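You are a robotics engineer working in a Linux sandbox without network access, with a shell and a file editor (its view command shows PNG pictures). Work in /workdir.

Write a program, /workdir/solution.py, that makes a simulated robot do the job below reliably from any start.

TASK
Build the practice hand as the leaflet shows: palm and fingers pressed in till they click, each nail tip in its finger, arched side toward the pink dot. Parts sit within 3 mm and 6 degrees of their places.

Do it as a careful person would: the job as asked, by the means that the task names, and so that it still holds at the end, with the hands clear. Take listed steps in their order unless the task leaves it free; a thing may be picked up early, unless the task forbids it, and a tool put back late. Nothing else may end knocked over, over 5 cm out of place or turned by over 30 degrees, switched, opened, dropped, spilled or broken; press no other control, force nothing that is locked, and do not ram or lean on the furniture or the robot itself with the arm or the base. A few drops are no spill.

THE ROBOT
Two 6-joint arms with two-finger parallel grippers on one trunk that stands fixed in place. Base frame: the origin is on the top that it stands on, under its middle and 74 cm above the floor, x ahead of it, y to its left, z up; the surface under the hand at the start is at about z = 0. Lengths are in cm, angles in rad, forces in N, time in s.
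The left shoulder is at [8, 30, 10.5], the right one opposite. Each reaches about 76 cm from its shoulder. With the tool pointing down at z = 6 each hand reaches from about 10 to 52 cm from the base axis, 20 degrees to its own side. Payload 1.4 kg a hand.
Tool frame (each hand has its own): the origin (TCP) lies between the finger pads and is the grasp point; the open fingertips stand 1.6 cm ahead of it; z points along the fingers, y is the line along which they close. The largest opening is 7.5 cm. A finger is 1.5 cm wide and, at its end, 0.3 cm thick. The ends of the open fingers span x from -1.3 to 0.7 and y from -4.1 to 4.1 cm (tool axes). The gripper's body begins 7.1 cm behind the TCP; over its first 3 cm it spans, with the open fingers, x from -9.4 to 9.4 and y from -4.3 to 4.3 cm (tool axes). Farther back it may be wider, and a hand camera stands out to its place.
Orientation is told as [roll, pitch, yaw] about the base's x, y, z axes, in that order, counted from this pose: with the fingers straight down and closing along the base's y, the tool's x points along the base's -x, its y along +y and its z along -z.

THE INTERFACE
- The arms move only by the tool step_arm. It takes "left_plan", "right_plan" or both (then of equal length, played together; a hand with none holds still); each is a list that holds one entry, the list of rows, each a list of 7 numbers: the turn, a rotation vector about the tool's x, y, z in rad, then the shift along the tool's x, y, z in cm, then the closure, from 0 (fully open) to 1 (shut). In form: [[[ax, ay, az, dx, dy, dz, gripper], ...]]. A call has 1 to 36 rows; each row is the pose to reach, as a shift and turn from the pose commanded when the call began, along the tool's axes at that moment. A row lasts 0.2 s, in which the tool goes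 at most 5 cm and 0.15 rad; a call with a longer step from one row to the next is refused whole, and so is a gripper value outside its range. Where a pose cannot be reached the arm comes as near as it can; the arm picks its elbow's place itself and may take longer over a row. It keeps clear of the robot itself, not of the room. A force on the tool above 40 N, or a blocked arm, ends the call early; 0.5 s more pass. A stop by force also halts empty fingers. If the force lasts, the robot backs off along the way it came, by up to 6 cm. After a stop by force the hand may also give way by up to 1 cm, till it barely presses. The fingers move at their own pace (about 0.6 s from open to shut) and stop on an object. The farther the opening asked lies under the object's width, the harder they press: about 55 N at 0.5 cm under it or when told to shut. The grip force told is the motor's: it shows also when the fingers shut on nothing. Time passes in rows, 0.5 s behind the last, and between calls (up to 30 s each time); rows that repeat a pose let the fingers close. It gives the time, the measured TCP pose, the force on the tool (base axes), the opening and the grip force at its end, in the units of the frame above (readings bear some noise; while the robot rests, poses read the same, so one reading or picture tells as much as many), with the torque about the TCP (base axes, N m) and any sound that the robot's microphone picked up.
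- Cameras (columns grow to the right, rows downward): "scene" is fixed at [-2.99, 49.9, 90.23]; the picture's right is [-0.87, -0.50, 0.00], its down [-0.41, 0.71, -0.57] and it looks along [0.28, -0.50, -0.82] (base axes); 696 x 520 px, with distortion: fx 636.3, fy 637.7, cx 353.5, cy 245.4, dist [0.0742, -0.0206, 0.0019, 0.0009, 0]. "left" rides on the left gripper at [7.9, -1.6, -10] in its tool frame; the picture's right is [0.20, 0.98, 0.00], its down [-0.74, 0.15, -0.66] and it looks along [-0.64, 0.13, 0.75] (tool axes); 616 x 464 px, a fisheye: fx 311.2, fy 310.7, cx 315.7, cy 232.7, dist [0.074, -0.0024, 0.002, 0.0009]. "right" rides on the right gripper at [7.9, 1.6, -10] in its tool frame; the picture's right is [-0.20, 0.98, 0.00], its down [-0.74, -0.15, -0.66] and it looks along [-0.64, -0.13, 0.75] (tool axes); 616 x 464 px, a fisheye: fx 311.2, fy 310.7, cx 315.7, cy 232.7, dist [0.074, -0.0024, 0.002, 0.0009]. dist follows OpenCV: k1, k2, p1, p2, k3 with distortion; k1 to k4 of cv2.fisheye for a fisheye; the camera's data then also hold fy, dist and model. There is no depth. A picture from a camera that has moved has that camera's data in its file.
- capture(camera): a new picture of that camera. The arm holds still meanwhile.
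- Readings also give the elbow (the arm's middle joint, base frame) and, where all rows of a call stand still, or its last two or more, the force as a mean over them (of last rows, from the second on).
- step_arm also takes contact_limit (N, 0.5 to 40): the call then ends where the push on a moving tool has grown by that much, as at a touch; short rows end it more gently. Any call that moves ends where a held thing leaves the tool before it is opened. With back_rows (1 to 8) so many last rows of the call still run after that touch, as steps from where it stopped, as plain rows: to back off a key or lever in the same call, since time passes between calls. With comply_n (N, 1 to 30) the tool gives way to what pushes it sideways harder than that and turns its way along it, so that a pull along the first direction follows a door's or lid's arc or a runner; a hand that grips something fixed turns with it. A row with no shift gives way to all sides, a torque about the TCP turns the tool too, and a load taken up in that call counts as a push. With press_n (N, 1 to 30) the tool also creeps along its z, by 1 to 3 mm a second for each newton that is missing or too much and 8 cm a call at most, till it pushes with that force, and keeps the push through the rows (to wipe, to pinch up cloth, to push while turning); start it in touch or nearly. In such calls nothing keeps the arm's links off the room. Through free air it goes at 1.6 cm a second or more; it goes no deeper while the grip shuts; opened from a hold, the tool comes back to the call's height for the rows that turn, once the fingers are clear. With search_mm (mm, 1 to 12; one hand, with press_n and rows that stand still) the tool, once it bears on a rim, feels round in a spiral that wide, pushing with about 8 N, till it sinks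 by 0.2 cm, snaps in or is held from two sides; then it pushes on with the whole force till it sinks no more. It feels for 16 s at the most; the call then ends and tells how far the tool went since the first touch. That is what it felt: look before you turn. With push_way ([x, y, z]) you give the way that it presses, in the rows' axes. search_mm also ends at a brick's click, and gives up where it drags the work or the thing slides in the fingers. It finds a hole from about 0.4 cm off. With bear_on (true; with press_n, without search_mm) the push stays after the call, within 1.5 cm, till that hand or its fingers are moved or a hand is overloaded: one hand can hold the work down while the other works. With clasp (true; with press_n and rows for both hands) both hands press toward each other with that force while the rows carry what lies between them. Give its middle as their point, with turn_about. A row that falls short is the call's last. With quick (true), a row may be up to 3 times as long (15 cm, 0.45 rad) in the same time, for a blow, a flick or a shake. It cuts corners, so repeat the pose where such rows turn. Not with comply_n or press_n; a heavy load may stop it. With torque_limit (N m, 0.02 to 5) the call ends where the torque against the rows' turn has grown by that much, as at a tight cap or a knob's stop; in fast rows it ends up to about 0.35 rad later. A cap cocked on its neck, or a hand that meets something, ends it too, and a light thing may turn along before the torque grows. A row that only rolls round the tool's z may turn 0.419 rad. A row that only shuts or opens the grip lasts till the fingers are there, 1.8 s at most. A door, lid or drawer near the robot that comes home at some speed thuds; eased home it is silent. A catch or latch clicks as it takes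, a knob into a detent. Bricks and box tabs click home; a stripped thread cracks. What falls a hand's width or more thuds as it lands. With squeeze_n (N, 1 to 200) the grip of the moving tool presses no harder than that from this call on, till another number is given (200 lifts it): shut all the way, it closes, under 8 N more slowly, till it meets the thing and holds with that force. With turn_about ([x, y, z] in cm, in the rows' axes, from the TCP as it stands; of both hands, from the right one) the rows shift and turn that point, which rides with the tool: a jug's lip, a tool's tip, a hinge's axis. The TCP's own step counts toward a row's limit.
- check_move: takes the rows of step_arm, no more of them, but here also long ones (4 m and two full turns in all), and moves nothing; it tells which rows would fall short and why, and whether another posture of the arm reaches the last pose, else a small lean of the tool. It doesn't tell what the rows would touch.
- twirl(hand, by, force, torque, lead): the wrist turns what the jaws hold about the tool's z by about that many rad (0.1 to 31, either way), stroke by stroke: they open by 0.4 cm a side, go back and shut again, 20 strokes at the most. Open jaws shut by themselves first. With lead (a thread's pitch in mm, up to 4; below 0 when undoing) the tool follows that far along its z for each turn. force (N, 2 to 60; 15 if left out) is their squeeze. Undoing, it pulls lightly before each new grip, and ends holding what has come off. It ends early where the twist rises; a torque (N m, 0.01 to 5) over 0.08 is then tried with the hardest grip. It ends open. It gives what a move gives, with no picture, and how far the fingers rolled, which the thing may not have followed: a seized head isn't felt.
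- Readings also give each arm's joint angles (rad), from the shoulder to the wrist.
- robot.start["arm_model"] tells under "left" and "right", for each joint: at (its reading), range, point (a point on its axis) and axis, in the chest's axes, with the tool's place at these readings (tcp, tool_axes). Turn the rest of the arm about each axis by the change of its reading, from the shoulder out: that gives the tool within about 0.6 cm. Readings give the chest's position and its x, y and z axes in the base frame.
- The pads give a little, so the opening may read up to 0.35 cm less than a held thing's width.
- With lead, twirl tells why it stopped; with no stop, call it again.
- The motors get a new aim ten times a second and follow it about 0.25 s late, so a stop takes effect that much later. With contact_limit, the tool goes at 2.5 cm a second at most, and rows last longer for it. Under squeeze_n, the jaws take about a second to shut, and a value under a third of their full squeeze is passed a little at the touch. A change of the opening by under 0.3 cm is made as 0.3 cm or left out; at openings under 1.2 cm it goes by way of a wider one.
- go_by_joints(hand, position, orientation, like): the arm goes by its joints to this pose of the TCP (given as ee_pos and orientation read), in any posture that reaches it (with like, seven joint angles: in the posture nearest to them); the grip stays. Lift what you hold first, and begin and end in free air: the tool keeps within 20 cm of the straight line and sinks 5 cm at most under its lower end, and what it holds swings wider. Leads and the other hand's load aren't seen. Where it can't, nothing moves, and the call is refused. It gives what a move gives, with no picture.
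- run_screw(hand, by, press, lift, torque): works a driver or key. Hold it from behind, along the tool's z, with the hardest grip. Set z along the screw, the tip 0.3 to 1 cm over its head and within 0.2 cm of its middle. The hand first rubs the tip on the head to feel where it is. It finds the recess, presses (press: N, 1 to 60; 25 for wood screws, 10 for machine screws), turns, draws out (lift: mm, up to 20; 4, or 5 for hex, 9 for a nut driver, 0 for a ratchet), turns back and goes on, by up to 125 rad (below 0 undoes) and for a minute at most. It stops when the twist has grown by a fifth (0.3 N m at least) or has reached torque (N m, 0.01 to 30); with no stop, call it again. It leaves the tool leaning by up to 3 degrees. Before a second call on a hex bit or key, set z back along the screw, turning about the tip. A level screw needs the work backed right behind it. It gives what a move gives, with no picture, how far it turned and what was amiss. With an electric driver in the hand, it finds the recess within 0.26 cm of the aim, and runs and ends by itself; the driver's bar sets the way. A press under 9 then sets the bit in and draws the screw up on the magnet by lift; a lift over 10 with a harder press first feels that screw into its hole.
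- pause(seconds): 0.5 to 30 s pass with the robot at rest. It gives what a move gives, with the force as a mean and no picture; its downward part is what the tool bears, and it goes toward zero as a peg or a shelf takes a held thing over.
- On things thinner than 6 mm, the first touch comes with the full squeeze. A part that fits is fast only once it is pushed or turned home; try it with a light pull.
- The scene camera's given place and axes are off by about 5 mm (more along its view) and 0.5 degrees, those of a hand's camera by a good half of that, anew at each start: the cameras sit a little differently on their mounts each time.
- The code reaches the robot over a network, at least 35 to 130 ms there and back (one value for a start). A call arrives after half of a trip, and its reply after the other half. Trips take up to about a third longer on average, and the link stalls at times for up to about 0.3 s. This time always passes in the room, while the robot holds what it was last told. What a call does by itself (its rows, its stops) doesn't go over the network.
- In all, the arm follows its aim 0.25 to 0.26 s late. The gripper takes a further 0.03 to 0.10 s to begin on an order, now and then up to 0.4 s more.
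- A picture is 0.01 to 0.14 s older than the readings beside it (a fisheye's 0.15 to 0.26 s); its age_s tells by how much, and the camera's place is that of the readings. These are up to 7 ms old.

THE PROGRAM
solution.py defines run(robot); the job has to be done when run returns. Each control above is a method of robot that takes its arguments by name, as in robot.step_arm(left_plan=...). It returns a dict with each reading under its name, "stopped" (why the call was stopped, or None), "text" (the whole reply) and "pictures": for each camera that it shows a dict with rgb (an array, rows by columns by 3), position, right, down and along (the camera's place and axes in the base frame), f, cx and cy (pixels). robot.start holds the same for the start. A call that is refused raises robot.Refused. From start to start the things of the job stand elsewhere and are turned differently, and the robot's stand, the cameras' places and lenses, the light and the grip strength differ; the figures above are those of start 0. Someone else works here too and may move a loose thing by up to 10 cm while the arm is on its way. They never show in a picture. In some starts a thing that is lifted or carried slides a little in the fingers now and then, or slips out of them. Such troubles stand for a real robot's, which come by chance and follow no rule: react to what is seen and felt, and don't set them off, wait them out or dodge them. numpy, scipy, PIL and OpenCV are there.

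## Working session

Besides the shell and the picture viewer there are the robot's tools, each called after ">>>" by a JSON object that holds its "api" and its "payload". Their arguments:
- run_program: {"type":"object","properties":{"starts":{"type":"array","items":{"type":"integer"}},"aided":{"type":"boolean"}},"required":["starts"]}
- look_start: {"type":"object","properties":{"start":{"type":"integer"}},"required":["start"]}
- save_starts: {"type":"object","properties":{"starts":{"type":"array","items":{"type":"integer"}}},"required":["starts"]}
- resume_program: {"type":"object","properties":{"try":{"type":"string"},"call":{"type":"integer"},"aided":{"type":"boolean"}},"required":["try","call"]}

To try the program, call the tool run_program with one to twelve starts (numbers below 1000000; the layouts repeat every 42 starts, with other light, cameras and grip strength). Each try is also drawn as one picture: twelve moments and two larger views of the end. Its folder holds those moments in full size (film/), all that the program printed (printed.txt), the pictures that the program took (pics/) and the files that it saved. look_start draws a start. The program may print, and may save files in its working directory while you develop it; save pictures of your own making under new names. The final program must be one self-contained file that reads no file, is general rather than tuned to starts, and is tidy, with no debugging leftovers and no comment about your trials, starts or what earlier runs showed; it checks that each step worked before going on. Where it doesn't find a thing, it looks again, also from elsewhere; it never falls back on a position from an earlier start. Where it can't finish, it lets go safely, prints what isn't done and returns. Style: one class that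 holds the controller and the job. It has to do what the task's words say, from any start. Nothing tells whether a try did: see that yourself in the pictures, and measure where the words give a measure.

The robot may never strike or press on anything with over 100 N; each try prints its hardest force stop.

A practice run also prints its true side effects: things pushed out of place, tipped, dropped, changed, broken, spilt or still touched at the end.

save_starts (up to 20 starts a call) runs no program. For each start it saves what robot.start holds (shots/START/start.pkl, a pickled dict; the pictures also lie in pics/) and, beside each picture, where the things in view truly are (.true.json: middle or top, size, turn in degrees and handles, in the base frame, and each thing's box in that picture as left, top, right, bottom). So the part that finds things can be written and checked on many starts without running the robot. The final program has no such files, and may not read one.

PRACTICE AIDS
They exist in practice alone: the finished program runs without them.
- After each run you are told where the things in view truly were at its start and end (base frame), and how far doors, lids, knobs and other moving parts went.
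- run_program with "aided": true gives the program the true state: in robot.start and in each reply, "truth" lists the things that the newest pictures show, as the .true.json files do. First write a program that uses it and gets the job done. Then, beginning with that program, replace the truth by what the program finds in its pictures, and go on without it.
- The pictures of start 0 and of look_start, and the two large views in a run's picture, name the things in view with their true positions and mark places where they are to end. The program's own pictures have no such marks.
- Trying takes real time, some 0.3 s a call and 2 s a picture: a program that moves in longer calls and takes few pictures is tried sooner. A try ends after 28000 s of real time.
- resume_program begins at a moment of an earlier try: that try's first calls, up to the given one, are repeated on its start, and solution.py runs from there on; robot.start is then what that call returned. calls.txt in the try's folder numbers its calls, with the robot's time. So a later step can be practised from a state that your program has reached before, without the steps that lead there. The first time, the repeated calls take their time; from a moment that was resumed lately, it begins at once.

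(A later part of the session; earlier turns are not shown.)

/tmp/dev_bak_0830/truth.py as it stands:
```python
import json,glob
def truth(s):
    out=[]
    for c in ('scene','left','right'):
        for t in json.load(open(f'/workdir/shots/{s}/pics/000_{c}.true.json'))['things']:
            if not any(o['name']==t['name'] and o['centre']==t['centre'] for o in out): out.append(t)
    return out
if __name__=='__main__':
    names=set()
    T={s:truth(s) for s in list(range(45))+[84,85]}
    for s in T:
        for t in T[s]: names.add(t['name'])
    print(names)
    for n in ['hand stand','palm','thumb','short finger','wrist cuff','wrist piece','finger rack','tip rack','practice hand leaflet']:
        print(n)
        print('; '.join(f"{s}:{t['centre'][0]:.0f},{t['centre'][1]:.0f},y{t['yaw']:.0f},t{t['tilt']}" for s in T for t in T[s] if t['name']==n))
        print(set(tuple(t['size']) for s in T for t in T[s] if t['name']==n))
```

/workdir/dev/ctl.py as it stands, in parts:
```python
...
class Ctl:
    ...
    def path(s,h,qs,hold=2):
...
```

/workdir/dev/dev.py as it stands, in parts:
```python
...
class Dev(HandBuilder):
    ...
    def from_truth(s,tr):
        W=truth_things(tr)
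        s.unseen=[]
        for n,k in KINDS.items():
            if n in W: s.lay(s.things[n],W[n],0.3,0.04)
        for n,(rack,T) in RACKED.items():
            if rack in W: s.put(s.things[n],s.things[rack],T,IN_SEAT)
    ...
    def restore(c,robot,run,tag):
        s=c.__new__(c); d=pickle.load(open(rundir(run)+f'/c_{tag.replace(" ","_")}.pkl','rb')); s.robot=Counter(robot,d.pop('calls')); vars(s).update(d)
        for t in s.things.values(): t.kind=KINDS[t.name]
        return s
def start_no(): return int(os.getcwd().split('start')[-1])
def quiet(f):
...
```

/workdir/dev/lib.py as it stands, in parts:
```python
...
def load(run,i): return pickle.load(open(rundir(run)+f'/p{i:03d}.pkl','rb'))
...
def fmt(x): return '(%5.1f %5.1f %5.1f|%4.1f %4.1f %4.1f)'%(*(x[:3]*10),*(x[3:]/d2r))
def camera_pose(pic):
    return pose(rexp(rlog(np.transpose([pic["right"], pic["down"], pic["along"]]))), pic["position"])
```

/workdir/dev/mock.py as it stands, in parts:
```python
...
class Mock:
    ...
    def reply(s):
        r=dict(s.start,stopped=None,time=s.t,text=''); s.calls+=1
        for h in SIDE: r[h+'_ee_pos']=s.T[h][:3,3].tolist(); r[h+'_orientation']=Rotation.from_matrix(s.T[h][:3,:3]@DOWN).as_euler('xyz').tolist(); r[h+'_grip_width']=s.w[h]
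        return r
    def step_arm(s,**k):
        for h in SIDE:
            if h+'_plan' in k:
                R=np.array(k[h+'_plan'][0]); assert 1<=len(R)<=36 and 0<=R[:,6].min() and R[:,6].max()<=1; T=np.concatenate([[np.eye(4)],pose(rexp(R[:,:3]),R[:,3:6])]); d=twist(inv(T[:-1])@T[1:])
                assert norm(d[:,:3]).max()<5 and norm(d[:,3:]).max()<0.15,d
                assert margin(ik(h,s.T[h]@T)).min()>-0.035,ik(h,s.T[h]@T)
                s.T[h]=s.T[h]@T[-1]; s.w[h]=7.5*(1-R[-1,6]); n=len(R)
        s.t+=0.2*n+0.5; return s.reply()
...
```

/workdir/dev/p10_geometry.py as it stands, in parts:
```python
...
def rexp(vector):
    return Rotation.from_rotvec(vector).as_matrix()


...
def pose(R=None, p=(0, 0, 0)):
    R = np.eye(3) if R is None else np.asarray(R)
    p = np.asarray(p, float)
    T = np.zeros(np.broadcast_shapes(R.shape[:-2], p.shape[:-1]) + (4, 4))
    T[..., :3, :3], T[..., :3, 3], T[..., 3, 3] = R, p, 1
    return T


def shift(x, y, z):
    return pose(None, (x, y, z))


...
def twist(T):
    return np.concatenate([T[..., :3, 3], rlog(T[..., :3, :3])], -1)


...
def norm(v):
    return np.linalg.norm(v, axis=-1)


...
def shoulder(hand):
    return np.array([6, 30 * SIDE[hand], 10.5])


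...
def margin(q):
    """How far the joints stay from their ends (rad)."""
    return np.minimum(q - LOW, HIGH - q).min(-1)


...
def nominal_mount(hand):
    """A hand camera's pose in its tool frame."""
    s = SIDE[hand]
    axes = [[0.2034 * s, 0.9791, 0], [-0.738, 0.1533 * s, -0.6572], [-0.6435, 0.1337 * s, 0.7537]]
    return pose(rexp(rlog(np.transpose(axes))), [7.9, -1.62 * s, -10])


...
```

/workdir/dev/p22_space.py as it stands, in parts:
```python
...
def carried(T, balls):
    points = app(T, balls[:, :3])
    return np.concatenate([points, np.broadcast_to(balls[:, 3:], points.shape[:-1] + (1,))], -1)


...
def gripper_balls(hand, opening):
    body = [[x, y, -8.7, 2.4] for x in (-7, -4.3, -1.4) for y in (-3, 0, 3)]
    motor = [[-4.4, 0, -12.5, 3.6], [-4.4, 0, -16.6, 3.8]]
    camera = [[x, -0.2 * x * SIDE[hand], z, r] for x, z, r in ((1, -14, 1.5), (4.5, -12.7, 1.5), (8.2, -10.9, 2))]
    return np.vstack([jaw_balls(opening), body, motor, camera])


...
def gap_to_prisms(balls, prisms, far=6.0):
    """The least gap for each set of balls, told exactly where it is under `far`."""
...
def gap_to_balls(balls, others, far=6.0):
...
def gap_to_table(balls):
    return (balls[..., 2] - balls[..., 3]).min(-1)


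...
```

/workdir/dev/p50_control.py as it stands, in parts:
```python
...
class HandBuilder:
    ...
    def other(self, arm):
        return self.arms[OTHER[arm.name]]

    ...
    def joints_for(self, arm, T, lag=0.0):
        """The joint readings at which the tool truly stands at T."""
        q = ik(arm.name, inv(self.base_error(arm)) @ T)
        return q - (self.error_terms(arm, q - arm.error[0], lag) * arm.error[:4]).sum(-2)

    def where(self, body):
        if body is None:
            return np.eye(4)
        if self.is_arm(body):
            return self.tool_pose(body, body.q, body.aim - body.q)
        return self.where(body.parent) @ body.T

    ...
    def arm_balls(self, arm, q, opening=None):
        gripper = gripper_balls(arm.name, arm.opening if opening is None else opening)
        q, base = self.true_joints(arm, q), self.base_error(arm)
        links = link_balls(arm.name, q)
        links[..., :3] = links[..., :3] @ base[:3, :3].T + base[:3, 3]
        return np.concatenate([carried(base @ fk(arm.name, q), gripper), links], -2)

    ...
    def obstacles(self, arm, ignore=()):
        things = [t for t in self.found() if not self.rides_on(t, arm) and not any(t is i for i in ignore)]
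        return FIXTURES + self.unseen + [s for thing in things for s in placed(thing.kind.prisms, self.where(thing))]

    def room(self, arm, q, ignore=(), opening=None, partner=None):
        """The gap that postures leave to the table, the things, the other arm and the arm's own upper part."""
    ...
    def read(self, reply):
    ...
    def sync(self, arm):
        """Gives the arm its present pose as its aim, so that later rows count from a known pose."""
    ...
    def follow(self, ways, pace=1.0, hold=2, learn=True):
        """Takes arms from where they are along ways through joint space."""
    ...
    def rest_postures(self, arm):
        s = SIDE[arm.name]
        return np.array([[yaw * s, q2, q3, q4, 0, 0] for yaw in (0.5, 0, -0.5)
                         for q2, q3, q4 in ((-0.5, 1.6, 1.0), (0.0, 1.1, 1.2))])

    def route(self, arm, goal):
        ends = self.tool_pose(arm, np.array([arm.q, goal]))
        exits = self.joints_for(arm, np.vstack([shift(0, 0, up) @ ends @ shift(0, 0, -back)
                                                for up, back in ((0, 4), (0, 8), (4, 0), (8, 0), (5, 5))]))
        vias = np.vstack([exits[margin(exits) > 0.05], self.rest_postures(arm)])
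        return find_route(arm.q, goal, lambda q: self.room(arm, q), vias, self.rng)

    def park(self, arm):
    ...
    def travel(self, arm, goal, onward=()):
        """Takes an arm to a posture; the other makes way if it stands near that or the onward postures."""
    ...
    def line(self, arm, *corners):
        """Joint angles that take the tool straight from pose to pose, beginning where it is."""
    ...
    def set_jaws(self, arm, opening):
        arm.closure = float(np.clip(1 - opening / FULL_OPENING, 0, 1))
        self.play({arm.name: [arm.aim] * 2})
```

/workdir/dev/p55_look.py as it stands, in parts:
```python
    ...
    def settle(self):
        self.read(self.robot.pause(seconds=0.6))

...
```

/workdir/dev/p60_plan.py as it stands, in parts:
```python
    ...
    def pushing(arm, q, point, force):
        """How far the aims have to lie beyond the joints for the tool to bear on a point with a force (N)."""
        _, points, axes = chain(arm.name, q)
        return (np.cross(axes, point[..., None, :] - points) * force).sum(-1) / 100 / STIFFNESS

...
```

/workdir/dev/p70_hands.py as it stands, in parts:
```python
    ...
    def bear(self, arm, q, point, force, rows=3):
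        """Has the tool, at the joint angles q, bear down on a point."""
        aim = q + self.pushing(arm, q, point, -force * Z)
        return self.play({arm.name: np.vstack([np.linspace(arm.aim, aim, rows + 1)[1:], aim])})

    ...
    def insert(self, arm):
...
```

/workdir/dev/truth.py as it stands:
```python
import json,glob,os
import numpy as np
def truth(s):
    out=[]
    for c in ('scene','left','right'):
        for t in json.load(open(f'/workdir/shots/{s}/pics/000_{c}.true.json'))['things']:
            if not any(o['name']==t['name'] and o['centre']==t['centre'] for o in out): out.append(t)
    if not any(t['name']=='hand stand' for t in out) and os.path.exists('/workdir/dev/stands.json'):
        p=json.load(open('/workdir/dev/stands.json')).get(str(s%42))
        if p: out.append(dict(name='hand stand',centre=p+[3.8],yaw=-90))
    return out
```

View /workdir/runs/029_start4/film.png

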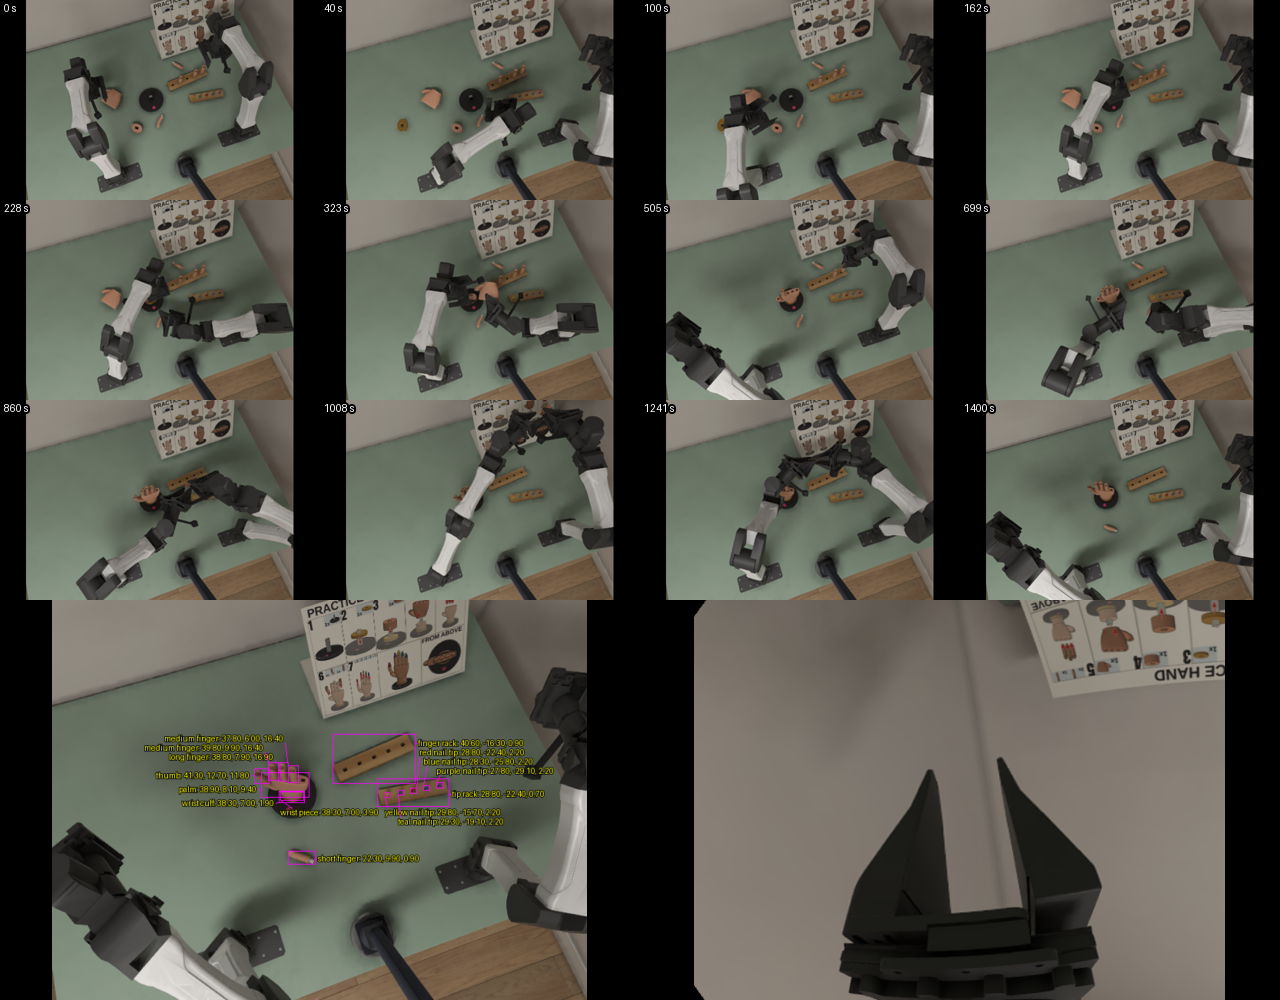

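View /workdir/out/a.png

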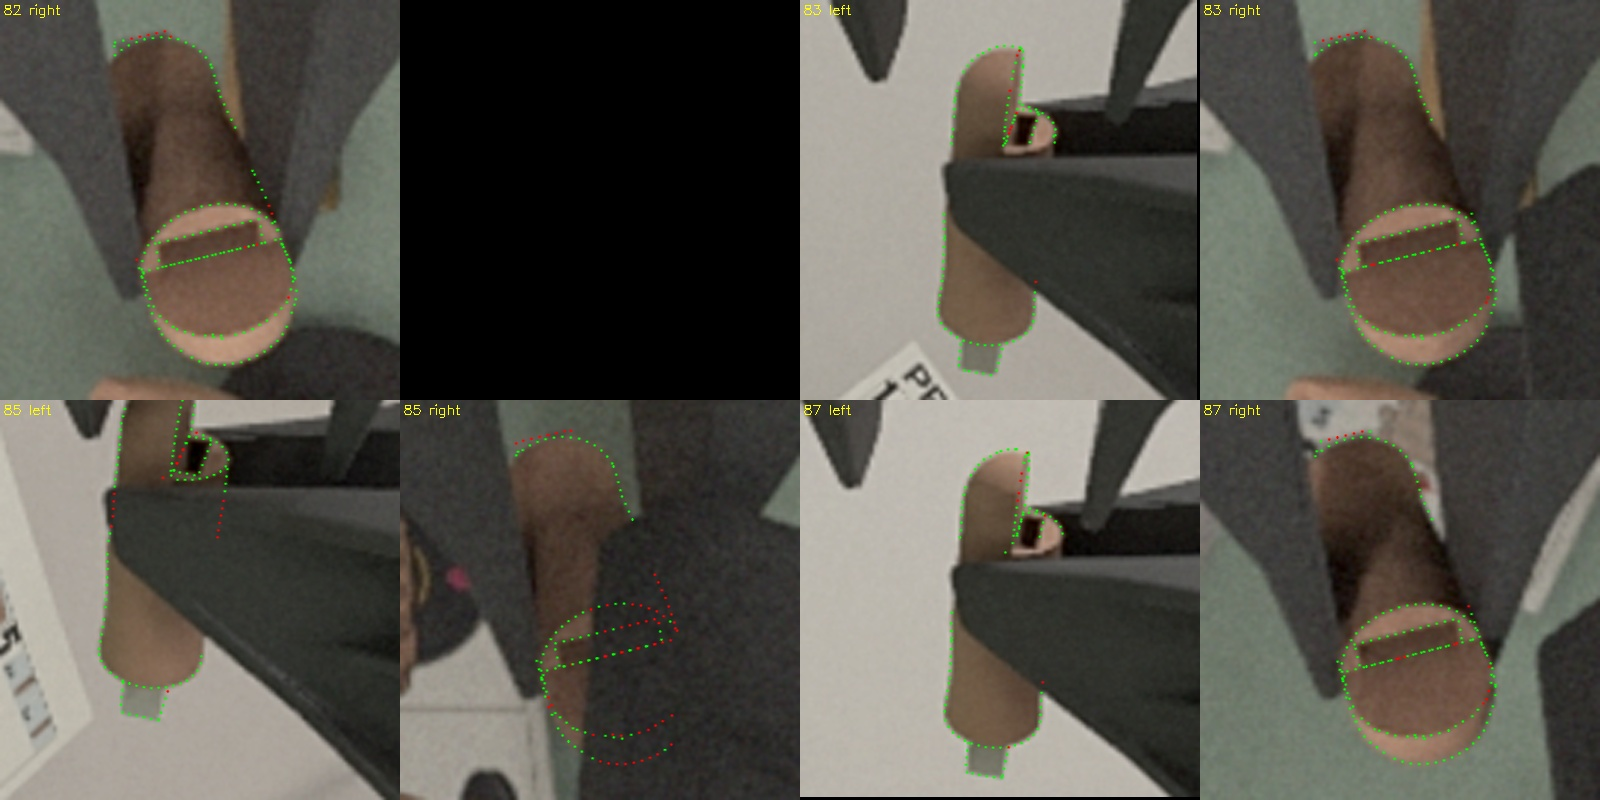

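```bash
cd /workdir/dev; grep -n capture ../runs/029_start4/calls.txt | awk -F'[: ]' '$2>465 && $2<552{print $2}' | tr '\n' ' '; cat > /tmp/c.py <<'EOF'
import sys; sys.path.insert(0,'/workdir/dev')
from dev import *
from mock import Mock
import json
s=Dev.restore(Mock(4),'029_start4','thumb')
fs=sorted(glob.glob('/workdir/runs/029_start4/pics/*.json'))
def tool(f):
    j=json.load(open(f)); h=f.split('_')[-1][:-5]; 
    j={k.split()[0]:v for k,v in j.items()}
    return h,j
print(json.load(open(fs[-1])))
EOF
python /tmp/c.py; ls ../runs/029_start4/pics | grep json | tail -42 | tr '\n' ' '
```

```text
468 480 483 487 488 505 510 511 529 533 534 551 {'position': [26.44, 1.18, 22.78], 'right': [-0.0829, 0.3261, 0.9417], 'down': [-0.6707, -0.7172, 0.1893], 'along': [0.7371, -0.6159, 0.2781], 'f': 311.2, 'cx': 315.7, 'cy': 232.7, 'fy': 310.7, 'dist': [0.074, -0.0024, 0.002, 0.0009], 'model': 'fisheye', 'age_s': 0.2}
562_left.json 563_right.json 582_right.json 586_left.json 587_right.json 607_right.json 612_left.json 613_right.json 635_right.json 639_left.json 640_right.json 648_right.json 654_left.json 655_right.json 665_right.json 669_left.json 670_right.json 680_right.json 687_right.json 693_left.json 694_right.json 714_right.json 718_left.json 719_right.json 739_right.json 743_left.json 744_right.json 763_left.json 764_right.json 768_left.json 769_right.json 774_right.json 778_left.json 783_right.json 784_left.json 794_right.json 795_left.json 799_right.json 803_left.json 804_right.json 820_left.json 821_right.json 
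```

```bash
cd /workdir/dev; cat > /tmp/c.py <<'EOF'
import sys; sys.path.insert(0,'/workdir/dev')
from dev import *
from mock import Mock
import json
s=Dev.restore(Mock(4),'029_start4','thumb')
fs=sorted(glob.glob('/workdir/runs/029_start4/pics/*.json'))[3:]
calls=[int(l.split()[0]) for l in open('/workdir/runs/029_start4/calls.txt') if 'capture' in l]
F=dict(zip(calls,fs)); print(len(calls),len(fs))
for a,b in ((487,488),(510,511),(533,534)):
  for c in (a,b):
    j=json.load(open(F[c])); h=F[c].split('_')[-1][:-5]; arm=s.arms[h]
    arm.q=arm.aim=ik(h,camera_pose(j)@inv(nominal_mount(h)))
  L,R=s.arms['left'],s.arms['right']
  for adv in (0,1,2,3,4):
    A=carried(s.where(L)@shift(0,0,adv),gripper_balls('left',3.3)); B=carried(s.where(R),gripper_balls('right',1.7))
    G=cdist(A[:,:3],B[:,:3])-A[:,3:]-B[:,3]; i,j=np.unravel_index(G.argmin(),G.shape)
    print(adv,'%.2f'%G.min(),gripper_balls('left',3.3)[i],gripper_balls('right',1.7)[j])
  print(fmt(twist(inv(s.where(R))@s.where(L))))
EOF
python /tmp/c.py
```

```text
175 175
0 0.88 [ 0.55 -1.8   1.3   0.15] [ 0.325 -1.325 -1.4    0.375]
1 0.07 [ 0.55 -1.8   1.3   0.15] [ 0.325 -1.325 -1.4    0.375]
2 -0.02 [ 0.475 -1.875  0.5    0.225] [ 0.325 -1.325 -1.4    0.375]
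3 -0.11 [-1.225 -1.875  0.5    0.225] [ 0.325  1.325 -1.4    0.375]
4 -0.28 [-1.142 -1.975 -0.4    0.275] [ 0.325  1.325 -1.4    0.375]
( 34.8 -18.8  -3.7|40.2 -77.9 -97.9)
0 0.34 [ 0.55 -1.8   1.3   0.15] [ 0.1  -1.65 -2.8   0.6 ]
1 0.05 [0.55 1.8  1.3  0.15] [ 0.55 -1.    1.3   0.15]
2 0.12 [0.475 1.875 0.5   0.225] [ 0.55 -1.    1.3   0.15]
3 -0.03 [-0.55 -1.8   1.3   0.15] [-1.708  1.325 -1.4    0.375]
4 -0.34 [-0.375 -1.875  0.5    0.225] [-1.708  1.325 -1.4    0.375]
( 25.2 -13.6  -7.4|43.0 -78.7 -96.8)
0 0.84 [ 0.55 -1.8   1.3   0.15] [ 0.325 -1.325 -1.4    0.375]
1 -0.05 [ 0.55 -1.8   1.3   0.15] [ 0.325 -1.325 -1.4    0.375]
2 -0.28 [ 0.475 -1.875  0.5    0.225] [ 0.325 -1.325 -1.4    0.375]
3 -0.41 [ 0.425 -1.975 -0.4    0.275] [ 0.325 -1.325 -1.4    0.375]
4 -0.49 [ 0.325 -2.125 -1.4    0.375] [ 0.325 -1.325 -1.4    0.375]
( 33.5 -23.2  -1.0|40.5 -76.5 -98.5)
```

```bash
cd /workdir; sed -E 's/ [lr]:[a-z ]{3,4}[0-9]+\/[0-9]+//g' runs/029_start16/log.txt | awk '/checkpoint survey/{f=1} f' | grep -v "look\|close_in" | head -90 | cut -c1-130
```

```text
== checkpoint survey: call 70 t=162
errors stand:2.0,1 finge:2.2,1 tip r:2.2,1 cuff:1.7,1 wrist:1.6,0 palm:1.8,1 thumb:2.2,2 short:2.2,180
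      search 12 cuff+2.0/82,2.0/82
pick cuff left 1.0 tool z [ 0.259  0.    -0.966] y [0. 1. 0.]
      ! 76 step_arm None {'left hand out of reach, approached as far as the arm can': "row 12 (row 12: the arm would meet the robo
cuff: the left arm was stopped: None
pick cuff right 1.2 tool z [ 0.707  0.    -0.707] y [0. 1. 0.]
      ! 80 step_arm None {'right hand out of reach, approached as far as the arm can': 'row 22 (row 22: the arm would meet the oth
cuff: the right arm was stopped: None
pick cuff left 1.3 tool z [-0.5    0.    -0.866] y [0. 1. 0.]
      ! 81 step_arm None {'the right forearm leant on something, up to 16 N': ''}
      ! 82 go_by_joints None {'the right forearm leant on something, up to 12 N': ''}
   grasp width 4.68 4.76
   peck 0 miss ( -0.8  -0.7  -0.1| 0.0  0.3 -0.2) off ( -0.9  -0.7   4.4| 0.7  2.3 -0.5)
   peck 1 miss (  0.7  -0.4   5.8| 0.2 -0.7 -0.1) off (  0.7  -0.6  -0.6| 0.5 -0.3 -0.4)
   peck 2 miss (  0.1  -0.1   0.0| 0.1  0.0  0.1) off ( -0.0   0.0  -6.3| 0.3 -0.1 -0.1)
   down (  0.3  -0.1  -0.0| 0.3  1.7  0.0)
   released (  0.3  -0.2  -0.5| 0.9  1.2 -0.1) []
== checkpoint cuff: call 123 t=256
      search 22 wrist+2.5/82,2.5/82
pick wrist piece left 0.5 tool z [-0.259  0.    -0.966] y [0. 1. 0.]
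   grasp width 3.91 4.02
   peck 0 miss ( -1.1  -0.6  -1.4| 0.1  0.3 -0.1) off ( -1.0  -0.8   2.0|-0.1  0.3 -0.0)
   peck 1 miss ( -0.1   0.2   1.0| 0.1  0.1 -0.3) off ( -0.1   0.1  -5.6| 0.1  0.1 -0.3)
   down ( -0.1   0.3  -0.3| 0.3  0.2  0.4)
   released (  0.1   0.3  -0.2| 0.6  0.2 -0.1) []
== checkpoint wrist piece: call 166 t=322
      search 31 palm+2.5/79,1.7/46
pick palm left 4.2 tool z [ 0.335 -0.94  -0.068] y [0.199 0.    0.98 ]
   grasp width 6.55 6.55
handover
   grasp width 3.06 3.0
   peck 0 miss (  4.0  -0.4  -2.2|-0.7 -0.7 -0.3) off (  4.2  -0.4   1.3|-0.7 -1.0 -0.3)
   peck 1 miss (  1.2  -0.9  -5.5|-0.1 -0.6 -0.1) off (  2.3  -0.5 -12.3|-0.1 -1.2 -0.2)
   peck 2 miss ( -1.1  -0.1   5.9|-0.4  0.5  0.3) off (  0.2  -0.7   0.2|-0.4 -1.0  0.4)
   peck 3 miss ( -2.6  -1.1   5.5| 0.1  1.1  0.5) off ( -0.1  -0.4  -0.4| 0.3 -1.2  0.5)
   peck 4 miss (  2.1  -0.3  -5.1|-0.0 -0.5 -0.1) off (  1.8  -0.5 -11.9|-0.2 -0.1 -0.1)
   down (  1.4   0.0   3.1|-0.1  0.0 -0.3)
   press 5 off (  0.2   0.4   2.3| 0.3 -0.2  0.1) [2.0, 1.2, 6.7] []
   press 10 off (  0.7   0.8   1.7| 0.4 -0.3  0.0) [1.9, 0.1, 11.4] []
      ! 239 step_arm stopped in row 4 (right hand): the arm was blocked; the commanded pose is now the measured one {'heard': 'sna
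   press 15 off (  0.7   0.4   0.5|-0.1  0.0 -0.2) [-2.3, -2.3, 0.0] ['snap']
   released (  0.4   0.0   1.0| 0.0  0.5 -0.4) ['snap']
== checkpoint palm: call 246 t=449
pick index finger left 0.5 tool z [ 0.25   0.433 -0.866] y [-0.866  0.5    0.   ]
   grasp width 1.69 1.8
   peck 0 miss (  7.4  -2.6  -0.7|-0.3 -0.5 -0.6) off (  6.6  -2.1   2.4|-0.3 -0.5 -0.3)
   peck 1 miss (  1.6  -1.4   6.6| 0.4 -0.5 -0.1) off (  1.7  -1.4  -0.0| 0.4 -0.4 -0.1)
   peck 2 miss (  0.3   0.2   5.4| 0.6 -0.4  0.2) off (  0.2   0.1  -1.2| 0.7 -0.5  0.2)
   peck 3 miss (  0.2  -0.3   2.1| 0.1 -0.1 -0.1) off (  0.3  -0.0  -4.5| 0.0 -0.1 -0.1)
   down (  0.1  -0.2   1.2| 0.3  0.2 -0.3)
   press 5 off (  0.0   0.3   1.3| 0.0  0.0  0.0) [1.9, 1.5, 5.1] []
   press 10 off (  0.4   0.1   1.6|-0.0  0.2  0.0) [0.2, 0.4, 8.4] []
   press 15 off ( -0.1  -0.8   1.3|-0.2  0.2  0.1) [0.0, 1.4, 13.6] []
   press 19 off ( -0.6  -1.0   0.9|-0.3  0.4  0.0) [2.8, 3.0, 17.8] []
   press 23 off ( -1.2  -2.1  -3.4|-1.1  0.7  0.0) [1.6, 1.9, 19.8] []
      ! 300 step_arm None {'heard': 'snap'}
   press 27 off ( -1.7  -1.8  -4.3|-1.1  0.9  0.1) [3.3, 4.3, 24.4] ['snap']
   released ( -0.2  -0.2   0.2| 0.2 -0.1  1.8) ['snap']
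== checkpoint index finger: call 306 t=543
pick middle finger left 1.2 tool z [ 0.683  0.183 -0.707] y [-0.259  0.966  0.   ]
   grasp width 1.69 1.8
   peck 0 miss (  7.5  -2.2   0.6|-0.4 -0.7 -0.6) off (  6.5  -1.3   3.4|-0.3 -0.7 -0.4)
   peck 1 miss (  2.0  -1.7   6.3| 0.7 -0.7  0.1) off (  1.9  -1.6  -0.3| 0.8 -0.9  0.1)
   peck 2 miss ( -0.0   0.3  -1.4|-0.1 -0.1 -0.3) off (  0.1   0.3  -7.9|-0.0 -0.3 -0.3)
   down (  0.3  -0.2   1.1| 0.4  0.1  0.4)
   press 5 off (  0.5  -0.0   1.1|-0.2  0.1  0.4) [1.7, 3.6, 6.1] []
   press 10 off ( -0.4   0.6   1.5|-0.2  0.2  0.5) [2.8, 2.9, 10.9] []
      ! 350 step_arm None {'heard': 'snap'}
   press 15 off ( -1.4  -0.0   0.0|-0.5  0.5  0.7) [2.1, 2.7, 15.3] ['snap']
   released ( -0.1  -0.2  -0.1|-0.1 -0.2  0.5) ['snap']
== checkpoint middle finger: call 356 t=625
pick ring finger right 1.1 tool z [-0.683  0.183 -0.707] y [-0.259 -0.966  0.   ]
   grasp width 1.67 1.8
   peck 0 miss (  1.4  -1.7  -2.3|-0.7 -0.3  0.1) off (  0.8  -2.0   0.4|-0.7 -0.3  0.6)
   peck 1 miss ( -0.5  -2.4   6.4| 0.5  0.6  0.3) off ( -0.2  -1.9  -0.0| 0.4  0.3  0.5)
   peck 2 miss (  0.4  -0.8   6.1| 0.1  0.3  0.4) off (  0.4  -1.1  -0.6| 0.1  0.3  0.5)
   peck 3 miss ( -2.5   0.3  19.2| 1.3  2.1  0.4) off ( -2.8   0.4  13.1| 1.2  2.3  0.4)
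   peck 4 miss (  0.7  -0.6   6.4| 0.5  0.6 -0.1) off (  1.0  -0.2  -0.5| 0.5  0.5 -0.2)
   peck 5 miss (  1.0  -0.6   5.7|-0.1  0.4  0.3) off (  0.9  -0.8  -0.9|-0.2  0.5  0.1)
   peck 6 miss ( -1.4  -0.6  18.4| 0.8  1.9  0.2) off ( -1.2  -0.5  11.9| 0.8  1.9  0.0)
   peck 7 miss ( -0.5   1.4  18.8| 1.1  1.9 -0.1) off ( -0.6   1.2  12.3| 1.0  2.0 -0.2)
   peck 8 miss ( -0.6   0.3  17.7| 1.0  2.0  0.0) off ( -0.6  -0.0  11.3| 0.9  1.9  0.1)
   peck 9 miss (  2.7   2.4   6.4| 0.8  0.3 -0.5) off (  2.6   2.3  -0.1| 0.8  0.3 -0.3)
   peck 10 miss ( -3.0  -2.5  17.8| 1.1  2.1  0.3) off ( -3.1  -2.3  11.4| 1.1  2.1  0.3)
   peck 11 miss ( -0.6   0.4  18.2| 1.0  2.0  0.3) off ( -0.6   0.6  11.8| 1.0  2.0  0.4)
   peck 12 miss ( -1.5  -0.6  18.5| 1.1  2.2  0.2) off ( -1.3  -0.7  11.8| 1.1  2.1  0.1)
   peck 13 miss (  2.8   3.6   6.4| 0.8  0.6 -0.4) off (  2.8   3.6  -0.1| 0.7  0.6 -0.4)
ring finger: the ring finger doesn't go into its place
   peck 0 miss ( -0.1  -2.6  -0.3|-0.4 -0.4  0.3) off (  0.2  -2.5   2.4|-0.4 -0.6  0.6)
```

```bash
cd /workdir; grep -h "^      !" runs/029_*/log.txt | grep -v "{'heard': 'snap'}" | sed -E 's/^ +! [0-9]+ //; s/row [0-9]+/row/g; s/short by [0-9.]+ cm and [0-9.]+ rad//; s/; the commanded pose is now the measured one//g' | cut -c1-260 | sort | uniq -c | sort -rn | head -40
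```

```text
     16 step_arm stopped in row (right hand): the arm was blocked (hand on something outside) {'stopped in row (right hand)': 'the arm was blocked (hand on something outside)'}
     16 step_arm None {'right hand out of reach, approached as far as the arm can': 'row (row: the arm would meet the other arm; )'}
      4 step_arm None {'the left wrist leant on something, up to 6 N': ''}
      3 step_arm None {'the left wrist leant on something, up to 4 N': ''}
      3 step_arm None {'the left wrist leant on something, up to 10 N': ''}
      3 step_arm None {'right hand out of reach, approached as far as the arm can': 'row (row: joint 4 at its end (1 is at the shoulder); )'}
      3 pause None {'the left wrist leant on something, up to 5 N': ''}
      2 step_arm stopped in row (right hand): the arm was blocked {'stopped in row (right hand)': 'the arm was blocked'}
      2 step_arm None {'the left wrist leant on something, up to 8 N': ''}
      2 step_arm None {'the left wrist leant on something, up to 5 N': ''}
      2 step_arm None {'the left forearm leant on something, up to 14 N': ''}
      2 step_arm None {'the left forearm leant on something, up to 10 N': ''}
      2 step_arm None {'left hand out of reach, approached as far as the arm can': 'row (row: the arm would meet the other arm; )'}
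      2 pause None {'the left wrist leant on something, up to 6 N': ''}
      1 step_arm stopped in row (right hand): the held thing left the tool {'heard': 'thud', 'stopped in row (right hand)': 'the held thing left the tool'}
      1 step_arm stopped in row (right hand): the arm was blocked {'heard': 'snap', 'stopped in row (right hand)': 'the arm was blocked'}
      1 step_arm stopped in row (right hand): the arm was blocked (hand on the other arm) {'stopped in row (right hand)': 'the arm was blocked (hand on the other arm)'}
      1 step_arm stopped in row (left hand): the force on the tool passed its limit at 40 N (the readings are from after the stop) {'stopped in row (left hand)': 'the force on the tool passed its limit at 40 N (the readings are from after the stop)'}
      1 step_arm stopped in row (left hand): the force on the tool passed its limit at 40 N (the readings are from after the stop) (hand on the other arm) {'stopped in row (left hand)': 'the force on the tool passed its limit at 40 N (the readings are from after the s
      1 step_arm stopped in row (left hand): the arm was blocked {'the left wrist leant on something, up to 38 N': '', 'stopped in row (left hand)': 'the arm was blocked'}
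      1 step_arm stopped in row (left hand): the arm was blocked (forearm on something outside) {'the left forearm leant on something, up to 39 N': '', 'stopped in row (left hand)': 'the arm was blocked (forearm on something outside)'}
      1 step_arm stopped in row (left hand): the arm was blocked (forearm on something outside) {'the left forearm leant on something, up to 35 N': '', 'stopped in row (left hand)': 'the arm was blocked (forearm on something outside)'}
      1 step_arm None {'the right forearm leant on something, up to 16 N': ''}
      1 step_arm None {'the left wrist leant on something, up to 26 N': ''}
      1 step_arm None {'the left wrist leant on something, up to 19 N': ''}
      1 step_arm None {'the left wrist leant on something, up to 12 N': ''}
      1 step_arm None {'the left wrist leant on something, up to 11 N': ''}
      1 step_arm None {'the left forearm leant on something, up to 8 N': ''}
      1 step_arm None {'the left forearm leant on something, up to 7 N': ''}
      1 step_arm None {'the left forearm leant on something, up to 6 N': ''}
      1 step_arm None {'the left forearm leant on something, up to 5 N': ''}
      1 step_arm None {'the left forearm leant on something, up to 43 N': ''}
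      1 step_arm None {'the left forearm leant on something, up to 29 N': ''}
      1 step_arm None {'the left forearm leant on something, up to 19 N': ''}
      1 step_arm None {'the left forearm leant on something, up to 18 N': ''}
      1 step_arm None {'the left forearm leant on something, up to 17 N': ''}
      1 step_arm None {'the left forearm leant on something, up to 15 N': ''}
      1 step_arm None {'the left forearm leant on something, up to 13 N': ''}
      1 step_arm None {'right hand out of reach, approached as far as the arm can': 'row (row: the arm would meet the other arm; )', 'the right forearm leant on something, up to 8 N': ''}
      1 step_arm None {'right hand out of reach, approached as far as the arm can': 'row (row: the arm would meet the other arm; )', 'the right forearm leant on something, up to 15 N': ''}
```

View /workdir/runs/029_start16/film.png

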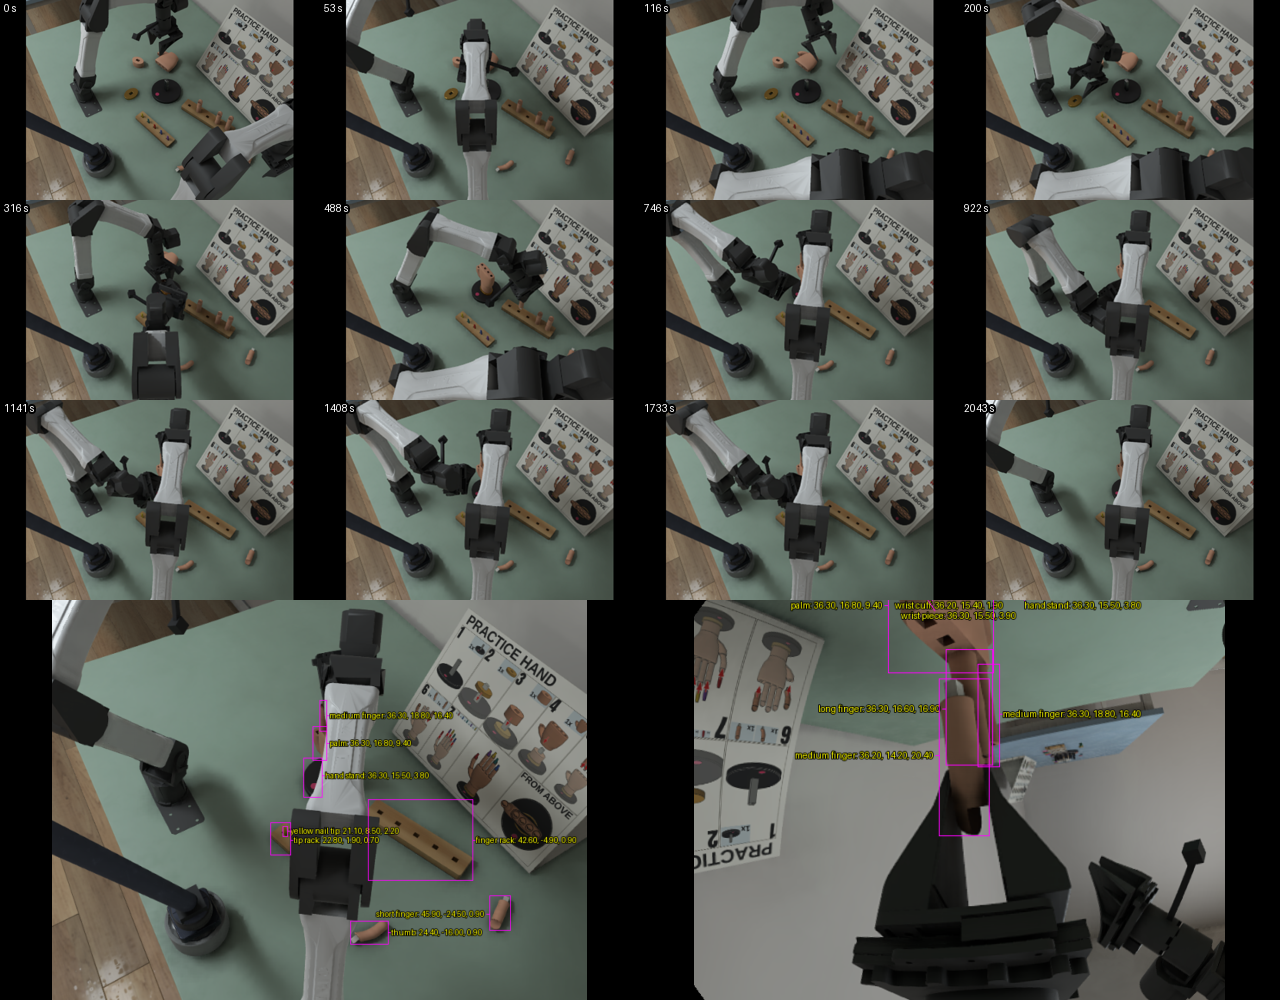

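```bash
cd /workdir; for r in 7 13 1 5 4 16; do echo "-- $r"; grep -n "leant\|robot\|checkpoint" runs/029_start$r/log.txt | sed -E 's/; the commanded pose is now the measured one//g; s/step_arm|hand out of reach, approached as far as the arm can//g; s/leant on something, up to//' | cut -c1-170 | awk '/checkpoint/{c=$0;next} {if(c)print c; c=""; print}' | head -24; done
```

```text
-- 7
-- 13
-- 1
-- 5
38:== checkpoint survey: call 131 t=354
49:      ! 153  None {'right ': 'row 22 (row 22: the arm would meet the other arm; short by 1.3 cm and 0.017 rad)', 'the right forearm  8 N': ''}
-- 4
210:== checkpoint thumb: call 460 t=784
272:      ! 584  None {'the left forearm  17 N': ''}
273:      ! 585 pause None {'the left forearm  17 N': ''}
275:      ! 588  None {'the left forearm  19 N': ''}
276:      ! 589 pause None {'the left forearm  14 N': ''}
278:      ! 590  None {'the left forearm  43 N': ''}
279:      ! 591 pause None {'the left forearm  26 N': ''}
281:      ! 592  stopped in row 20 (left hand): the arm was blocked (forearm on something outside) {'the left forearm  39 N': '', 'stopped in row 20 (left hand)': 'the ar
284:      ! 593  None {'the left forearm  8 N': ''}
285:      ! 594 pause None {'the left forearm  5 N': ''}
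287:      ! 596 go_by_joints None {'the left forearm  5 N': ''}
288:      ! 598  None {'the left forearm  10 N': ''}
289:      ! 599 pause None {'the left forearm  11 N': ''}
291:      ! 602  None {'the left forearm  15 N': ''}
292:      ! 603 pause None {'the left forearm  13 N': ''}
294:      ! 604  None {'the left forearm  29 N': ''}
295:      ! 605 pause None {'the left forearm  25 N': ''}
297:      ! 606  stopped in row 20 (left hand): the arm was blocked (forearm on something outside) {'the left forearm  35 N': '', 'stopped in row 20 (left hand)': 'the ar
300:      ! 607 go_by_joints None {'the left forearm  7 N': ''}
301:      ! 608  None {'the left forearm  6 N': ''}
303:      ! 613  None {'the left wrist  10 N': ''}
304:      ! 614 pause None {'the left wrist  10 N': ''}
306:      ! 617  None {'the left wrist  12 N': ''}
307:      ! 618 pause None {'the left wrist  8 N': ''}
-- 16
22:== checkpoint survey: call 70 t=162
27:      ! 76  None {'left ': "row 12 (row 12: the arm would meet the robot's body; short by 1.3 cm and 0.0 rad)"}
30:      ! 80  None {'right ': 'row 22 (row 22: the arm would meet the other arm; short by 1.0 cm and 0.017 rad)', 'the right forearm  15 N': ''}
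33:      ! 81  None {'the right forearm  16 N': ''}
34:      ! 82 go_by_joints None {'the right forearm  12 N': ''}
```

```bash
cd /workdir; grep errors runs/029_start4/log.txt; grep leaflet runs/029_start*/log.txt | grep -v errors; cat > solution.py <<'EOF'
import sys; sys.path.insert(0,'/workdir/dev')
from dev import *
def setup(robot):
    s=Dev(robot); s.from_truth(truth(start_no()%42)); s.unseen=[LEAFLET_ZONE]
    s.follow({hand: np.vstack([s.line(arm, shift(-3, 0, 5) @ s.where(arm)), s.rest_postures(arm)[0]]) for hand, arm in s.arms.items()})
    for a in s.arms.values(): a.error*=0
    return s
def collide(robot):
    s=setup(robot); rng=np.random.default_rng(start_no()); out=[]
    def rand(arm,lo,hi,n=3000):
        q=ik(arm.name,pose(Rotation.random(n,rng).as_matrix(),rng.uniform(lo,hi,(n,3)))); return q[margin(q)>0.1]
    for rnd in range(10):
        for arm in s.arms.values():
            if rnd==0: continue
            q=rand(arm,[10,-20,12],[45,20,35]); q=q[s.room(arm,q)>2.9]; q=q[gap_to_balls(s.arm_balls(arm,q),s.arm_balls(s.other(arm),s.other(arm).q),9)>8]
            for g in q[:3]:
                way=s.route(arm,g)
                if way: s.follow({arm.name:way}); break
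        s.settle()
        for arm in s.arms.values():
            o=s.other(arm); s.sync(arm); ob=s.arm_balls(o,o.q); n=0
            for g in rand(arm,[-5,-40,2],[50,40,45],6000):
                path=np.linspace(arm.q,g,80); B=s.arm_balls(arm,path)
                hand=B[:,:-14,None,:]; up=B[:,None,-14:-9,:]
                gaps=np.array([gap_to_balls(B,ob,10),gap_to_prisms(B[:,:-14],FIXTURES[:4],10),gap_to_prisms(B[:,-10:],FIXTURES[:4],10),(norm(hand[...,:3]-up[...,:3])-hand[...,3]-up[...,3]).min((1,2))])
                m=gaps.min(0)
                if m.min()>-2 or gap_to_table(B).min()<0: continue
                e=np.argmax(m<-2); b=max(np.argmax(m<6),2)
                if e<=b: continue
                rows=np.vstack([np.linspace(path[0],path[b],11)[1:],np.linspace(path[b],path[e],27)[1:]])
                st=twist(inv(fk(arm.name,arm.aim))@fk(arm.name,rows))
                try: r=robot.check_move(**{arm.name+'_plan':[np.c_[st[:,3:],st[:,:3],np.zeros(36)].tolist()]})
                except robot.Refused as x: r={'text':'refused '+str(x)}
                out.append(dict(hand=arm.name,rows=rows,other=o.q,text=r['text'])); n+=1
                if n==45: break
        pickle.dump(out,open('col.pkl','wb'))
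def presses(robot):
    s=setup(robot); rng=np.random.default_rng(start_no())
    for rnd in range(9):
        arm=s.arms[['left','right'][rnd%2]]; s.park(s.other(arm)); s.set_jaws(arm,0); n=3000
        R=rexp(np.c_[rng.uniform(-.7,.7,(n,2)),np.zeros(n)])@rz(rng.uniform(-3,3,n))@DOWN; p=rng.uniform([20,-25,0],[50,35,0],(n,3)); T=pose(R,p-R@[0,0,1.5])
        q=s.joints_for(arm,shift(0,0,4)@T); k=np.flatnonzero((margin(q)>0.35)&(gap_to_prisms(np.c_[p,np.full(n,4.)][:,None],s.obstacles(arm))>1)); k=k[s.room(arm,q[k])>2.9]
        k=k[np.argsort(-norm(p[k]-shoulder(arm.name)))][int(len(k)*[0.02,0.3,0.7][rnd%3])]
        s.travel(arm,q[k]); s.follow({arm.name:s.line(arm,shift(0,0,-1.5)@T[k])},0.15,learn=False); s.settle(); q0=arm.q; T0=s.where(arm); pt=app(T0,[0,0,1.5])
        print('reach %.0f'%norm(p[k]-shoulder(arm.name)),arm.name,q0)
        for f in range(4,38,4):
            aim=q0+s.pushing(arm,q0,pt,-f*Z); w=s.bear(arm,q0,pt,f); d=twist(inv(fk(arm.name,q0))@fk(arm.name,aim))
            print('  f',f,'dq',aim-q0,'%.1f cm %.2f rad'%(norm(d[:3]),norm(d[3:])),s.reply[arm.name+'_wrist_force'],str(s.reply['stopped'])[:60])
            if not w: break
        s.sync(arm); s.follow({arm.name:[q0]},0.2,learn=False); s.settle()
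        for f in (15,30):
            r=s.read(robot.step_arm(**{arm.name+'_plan':[[[0]*6+[1]]*12]},press_n=f,push_way=(fk(arm.name,arm.q)[:3,:3].T@-Z).tolist(),bear_on=True)); arm.synced=False
            print('  press_n',f,r[arm.name+'_wrist_force'],fmt(twist(s.where(arm)@inv(T0))*[0,0,0,1,1,1]+np.r_[s.where(arm)[:3,3]-T0[:3,3],0,0,0]),r['stopped'],{x:r[x] for x in r if x not in robot.start and x not in('truth','pictures','text','taken')})
        s.sync(arm); s.follow({arm.name:s.line(arm,shift(0,0,5)@T0)},0.3,learn=False)
def run(robot):
    quiet(lambda: (collide if start_no() in (27,28) else presses)(robot))
EOF
mkdir -p /tmp/m_start27 && cd /tmp/m_start27 && python - <<'EOF'
import sys; sys.path.insert(0,'/workdir/dev')
import runpy
from mock import Mock
m=Mock(27); m.check_move=lambda **k:{'text':'x'}
import time; t=time.time()
runpy.run_path('/workdir/solution.py')['run'](m); print(time.time()-t)
EOF
```

```text
errors stand:0.7,0 leafl:0.9,0 finge:0.7,0 tip r:0.7,1 cuff:0.8,2 wrist:0.5,0 palm:0.9,0 thumb:0.6,8 short:0.1,13
runs/029_start1/log.txt:      leaflet 2 1.88
runs/029_start13/log.txt:      leaflet 2 1.99
runs/029_start16/log.txt:      leaflet 2 1.83
runs/029_start4/log.txt:      leaflet 2 1.93
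runs/029_start5/log.txt:      leaflet 7 1.96
runs/029_start7/log.txt:      leaflet 2 1.89

46.28627681732178
```

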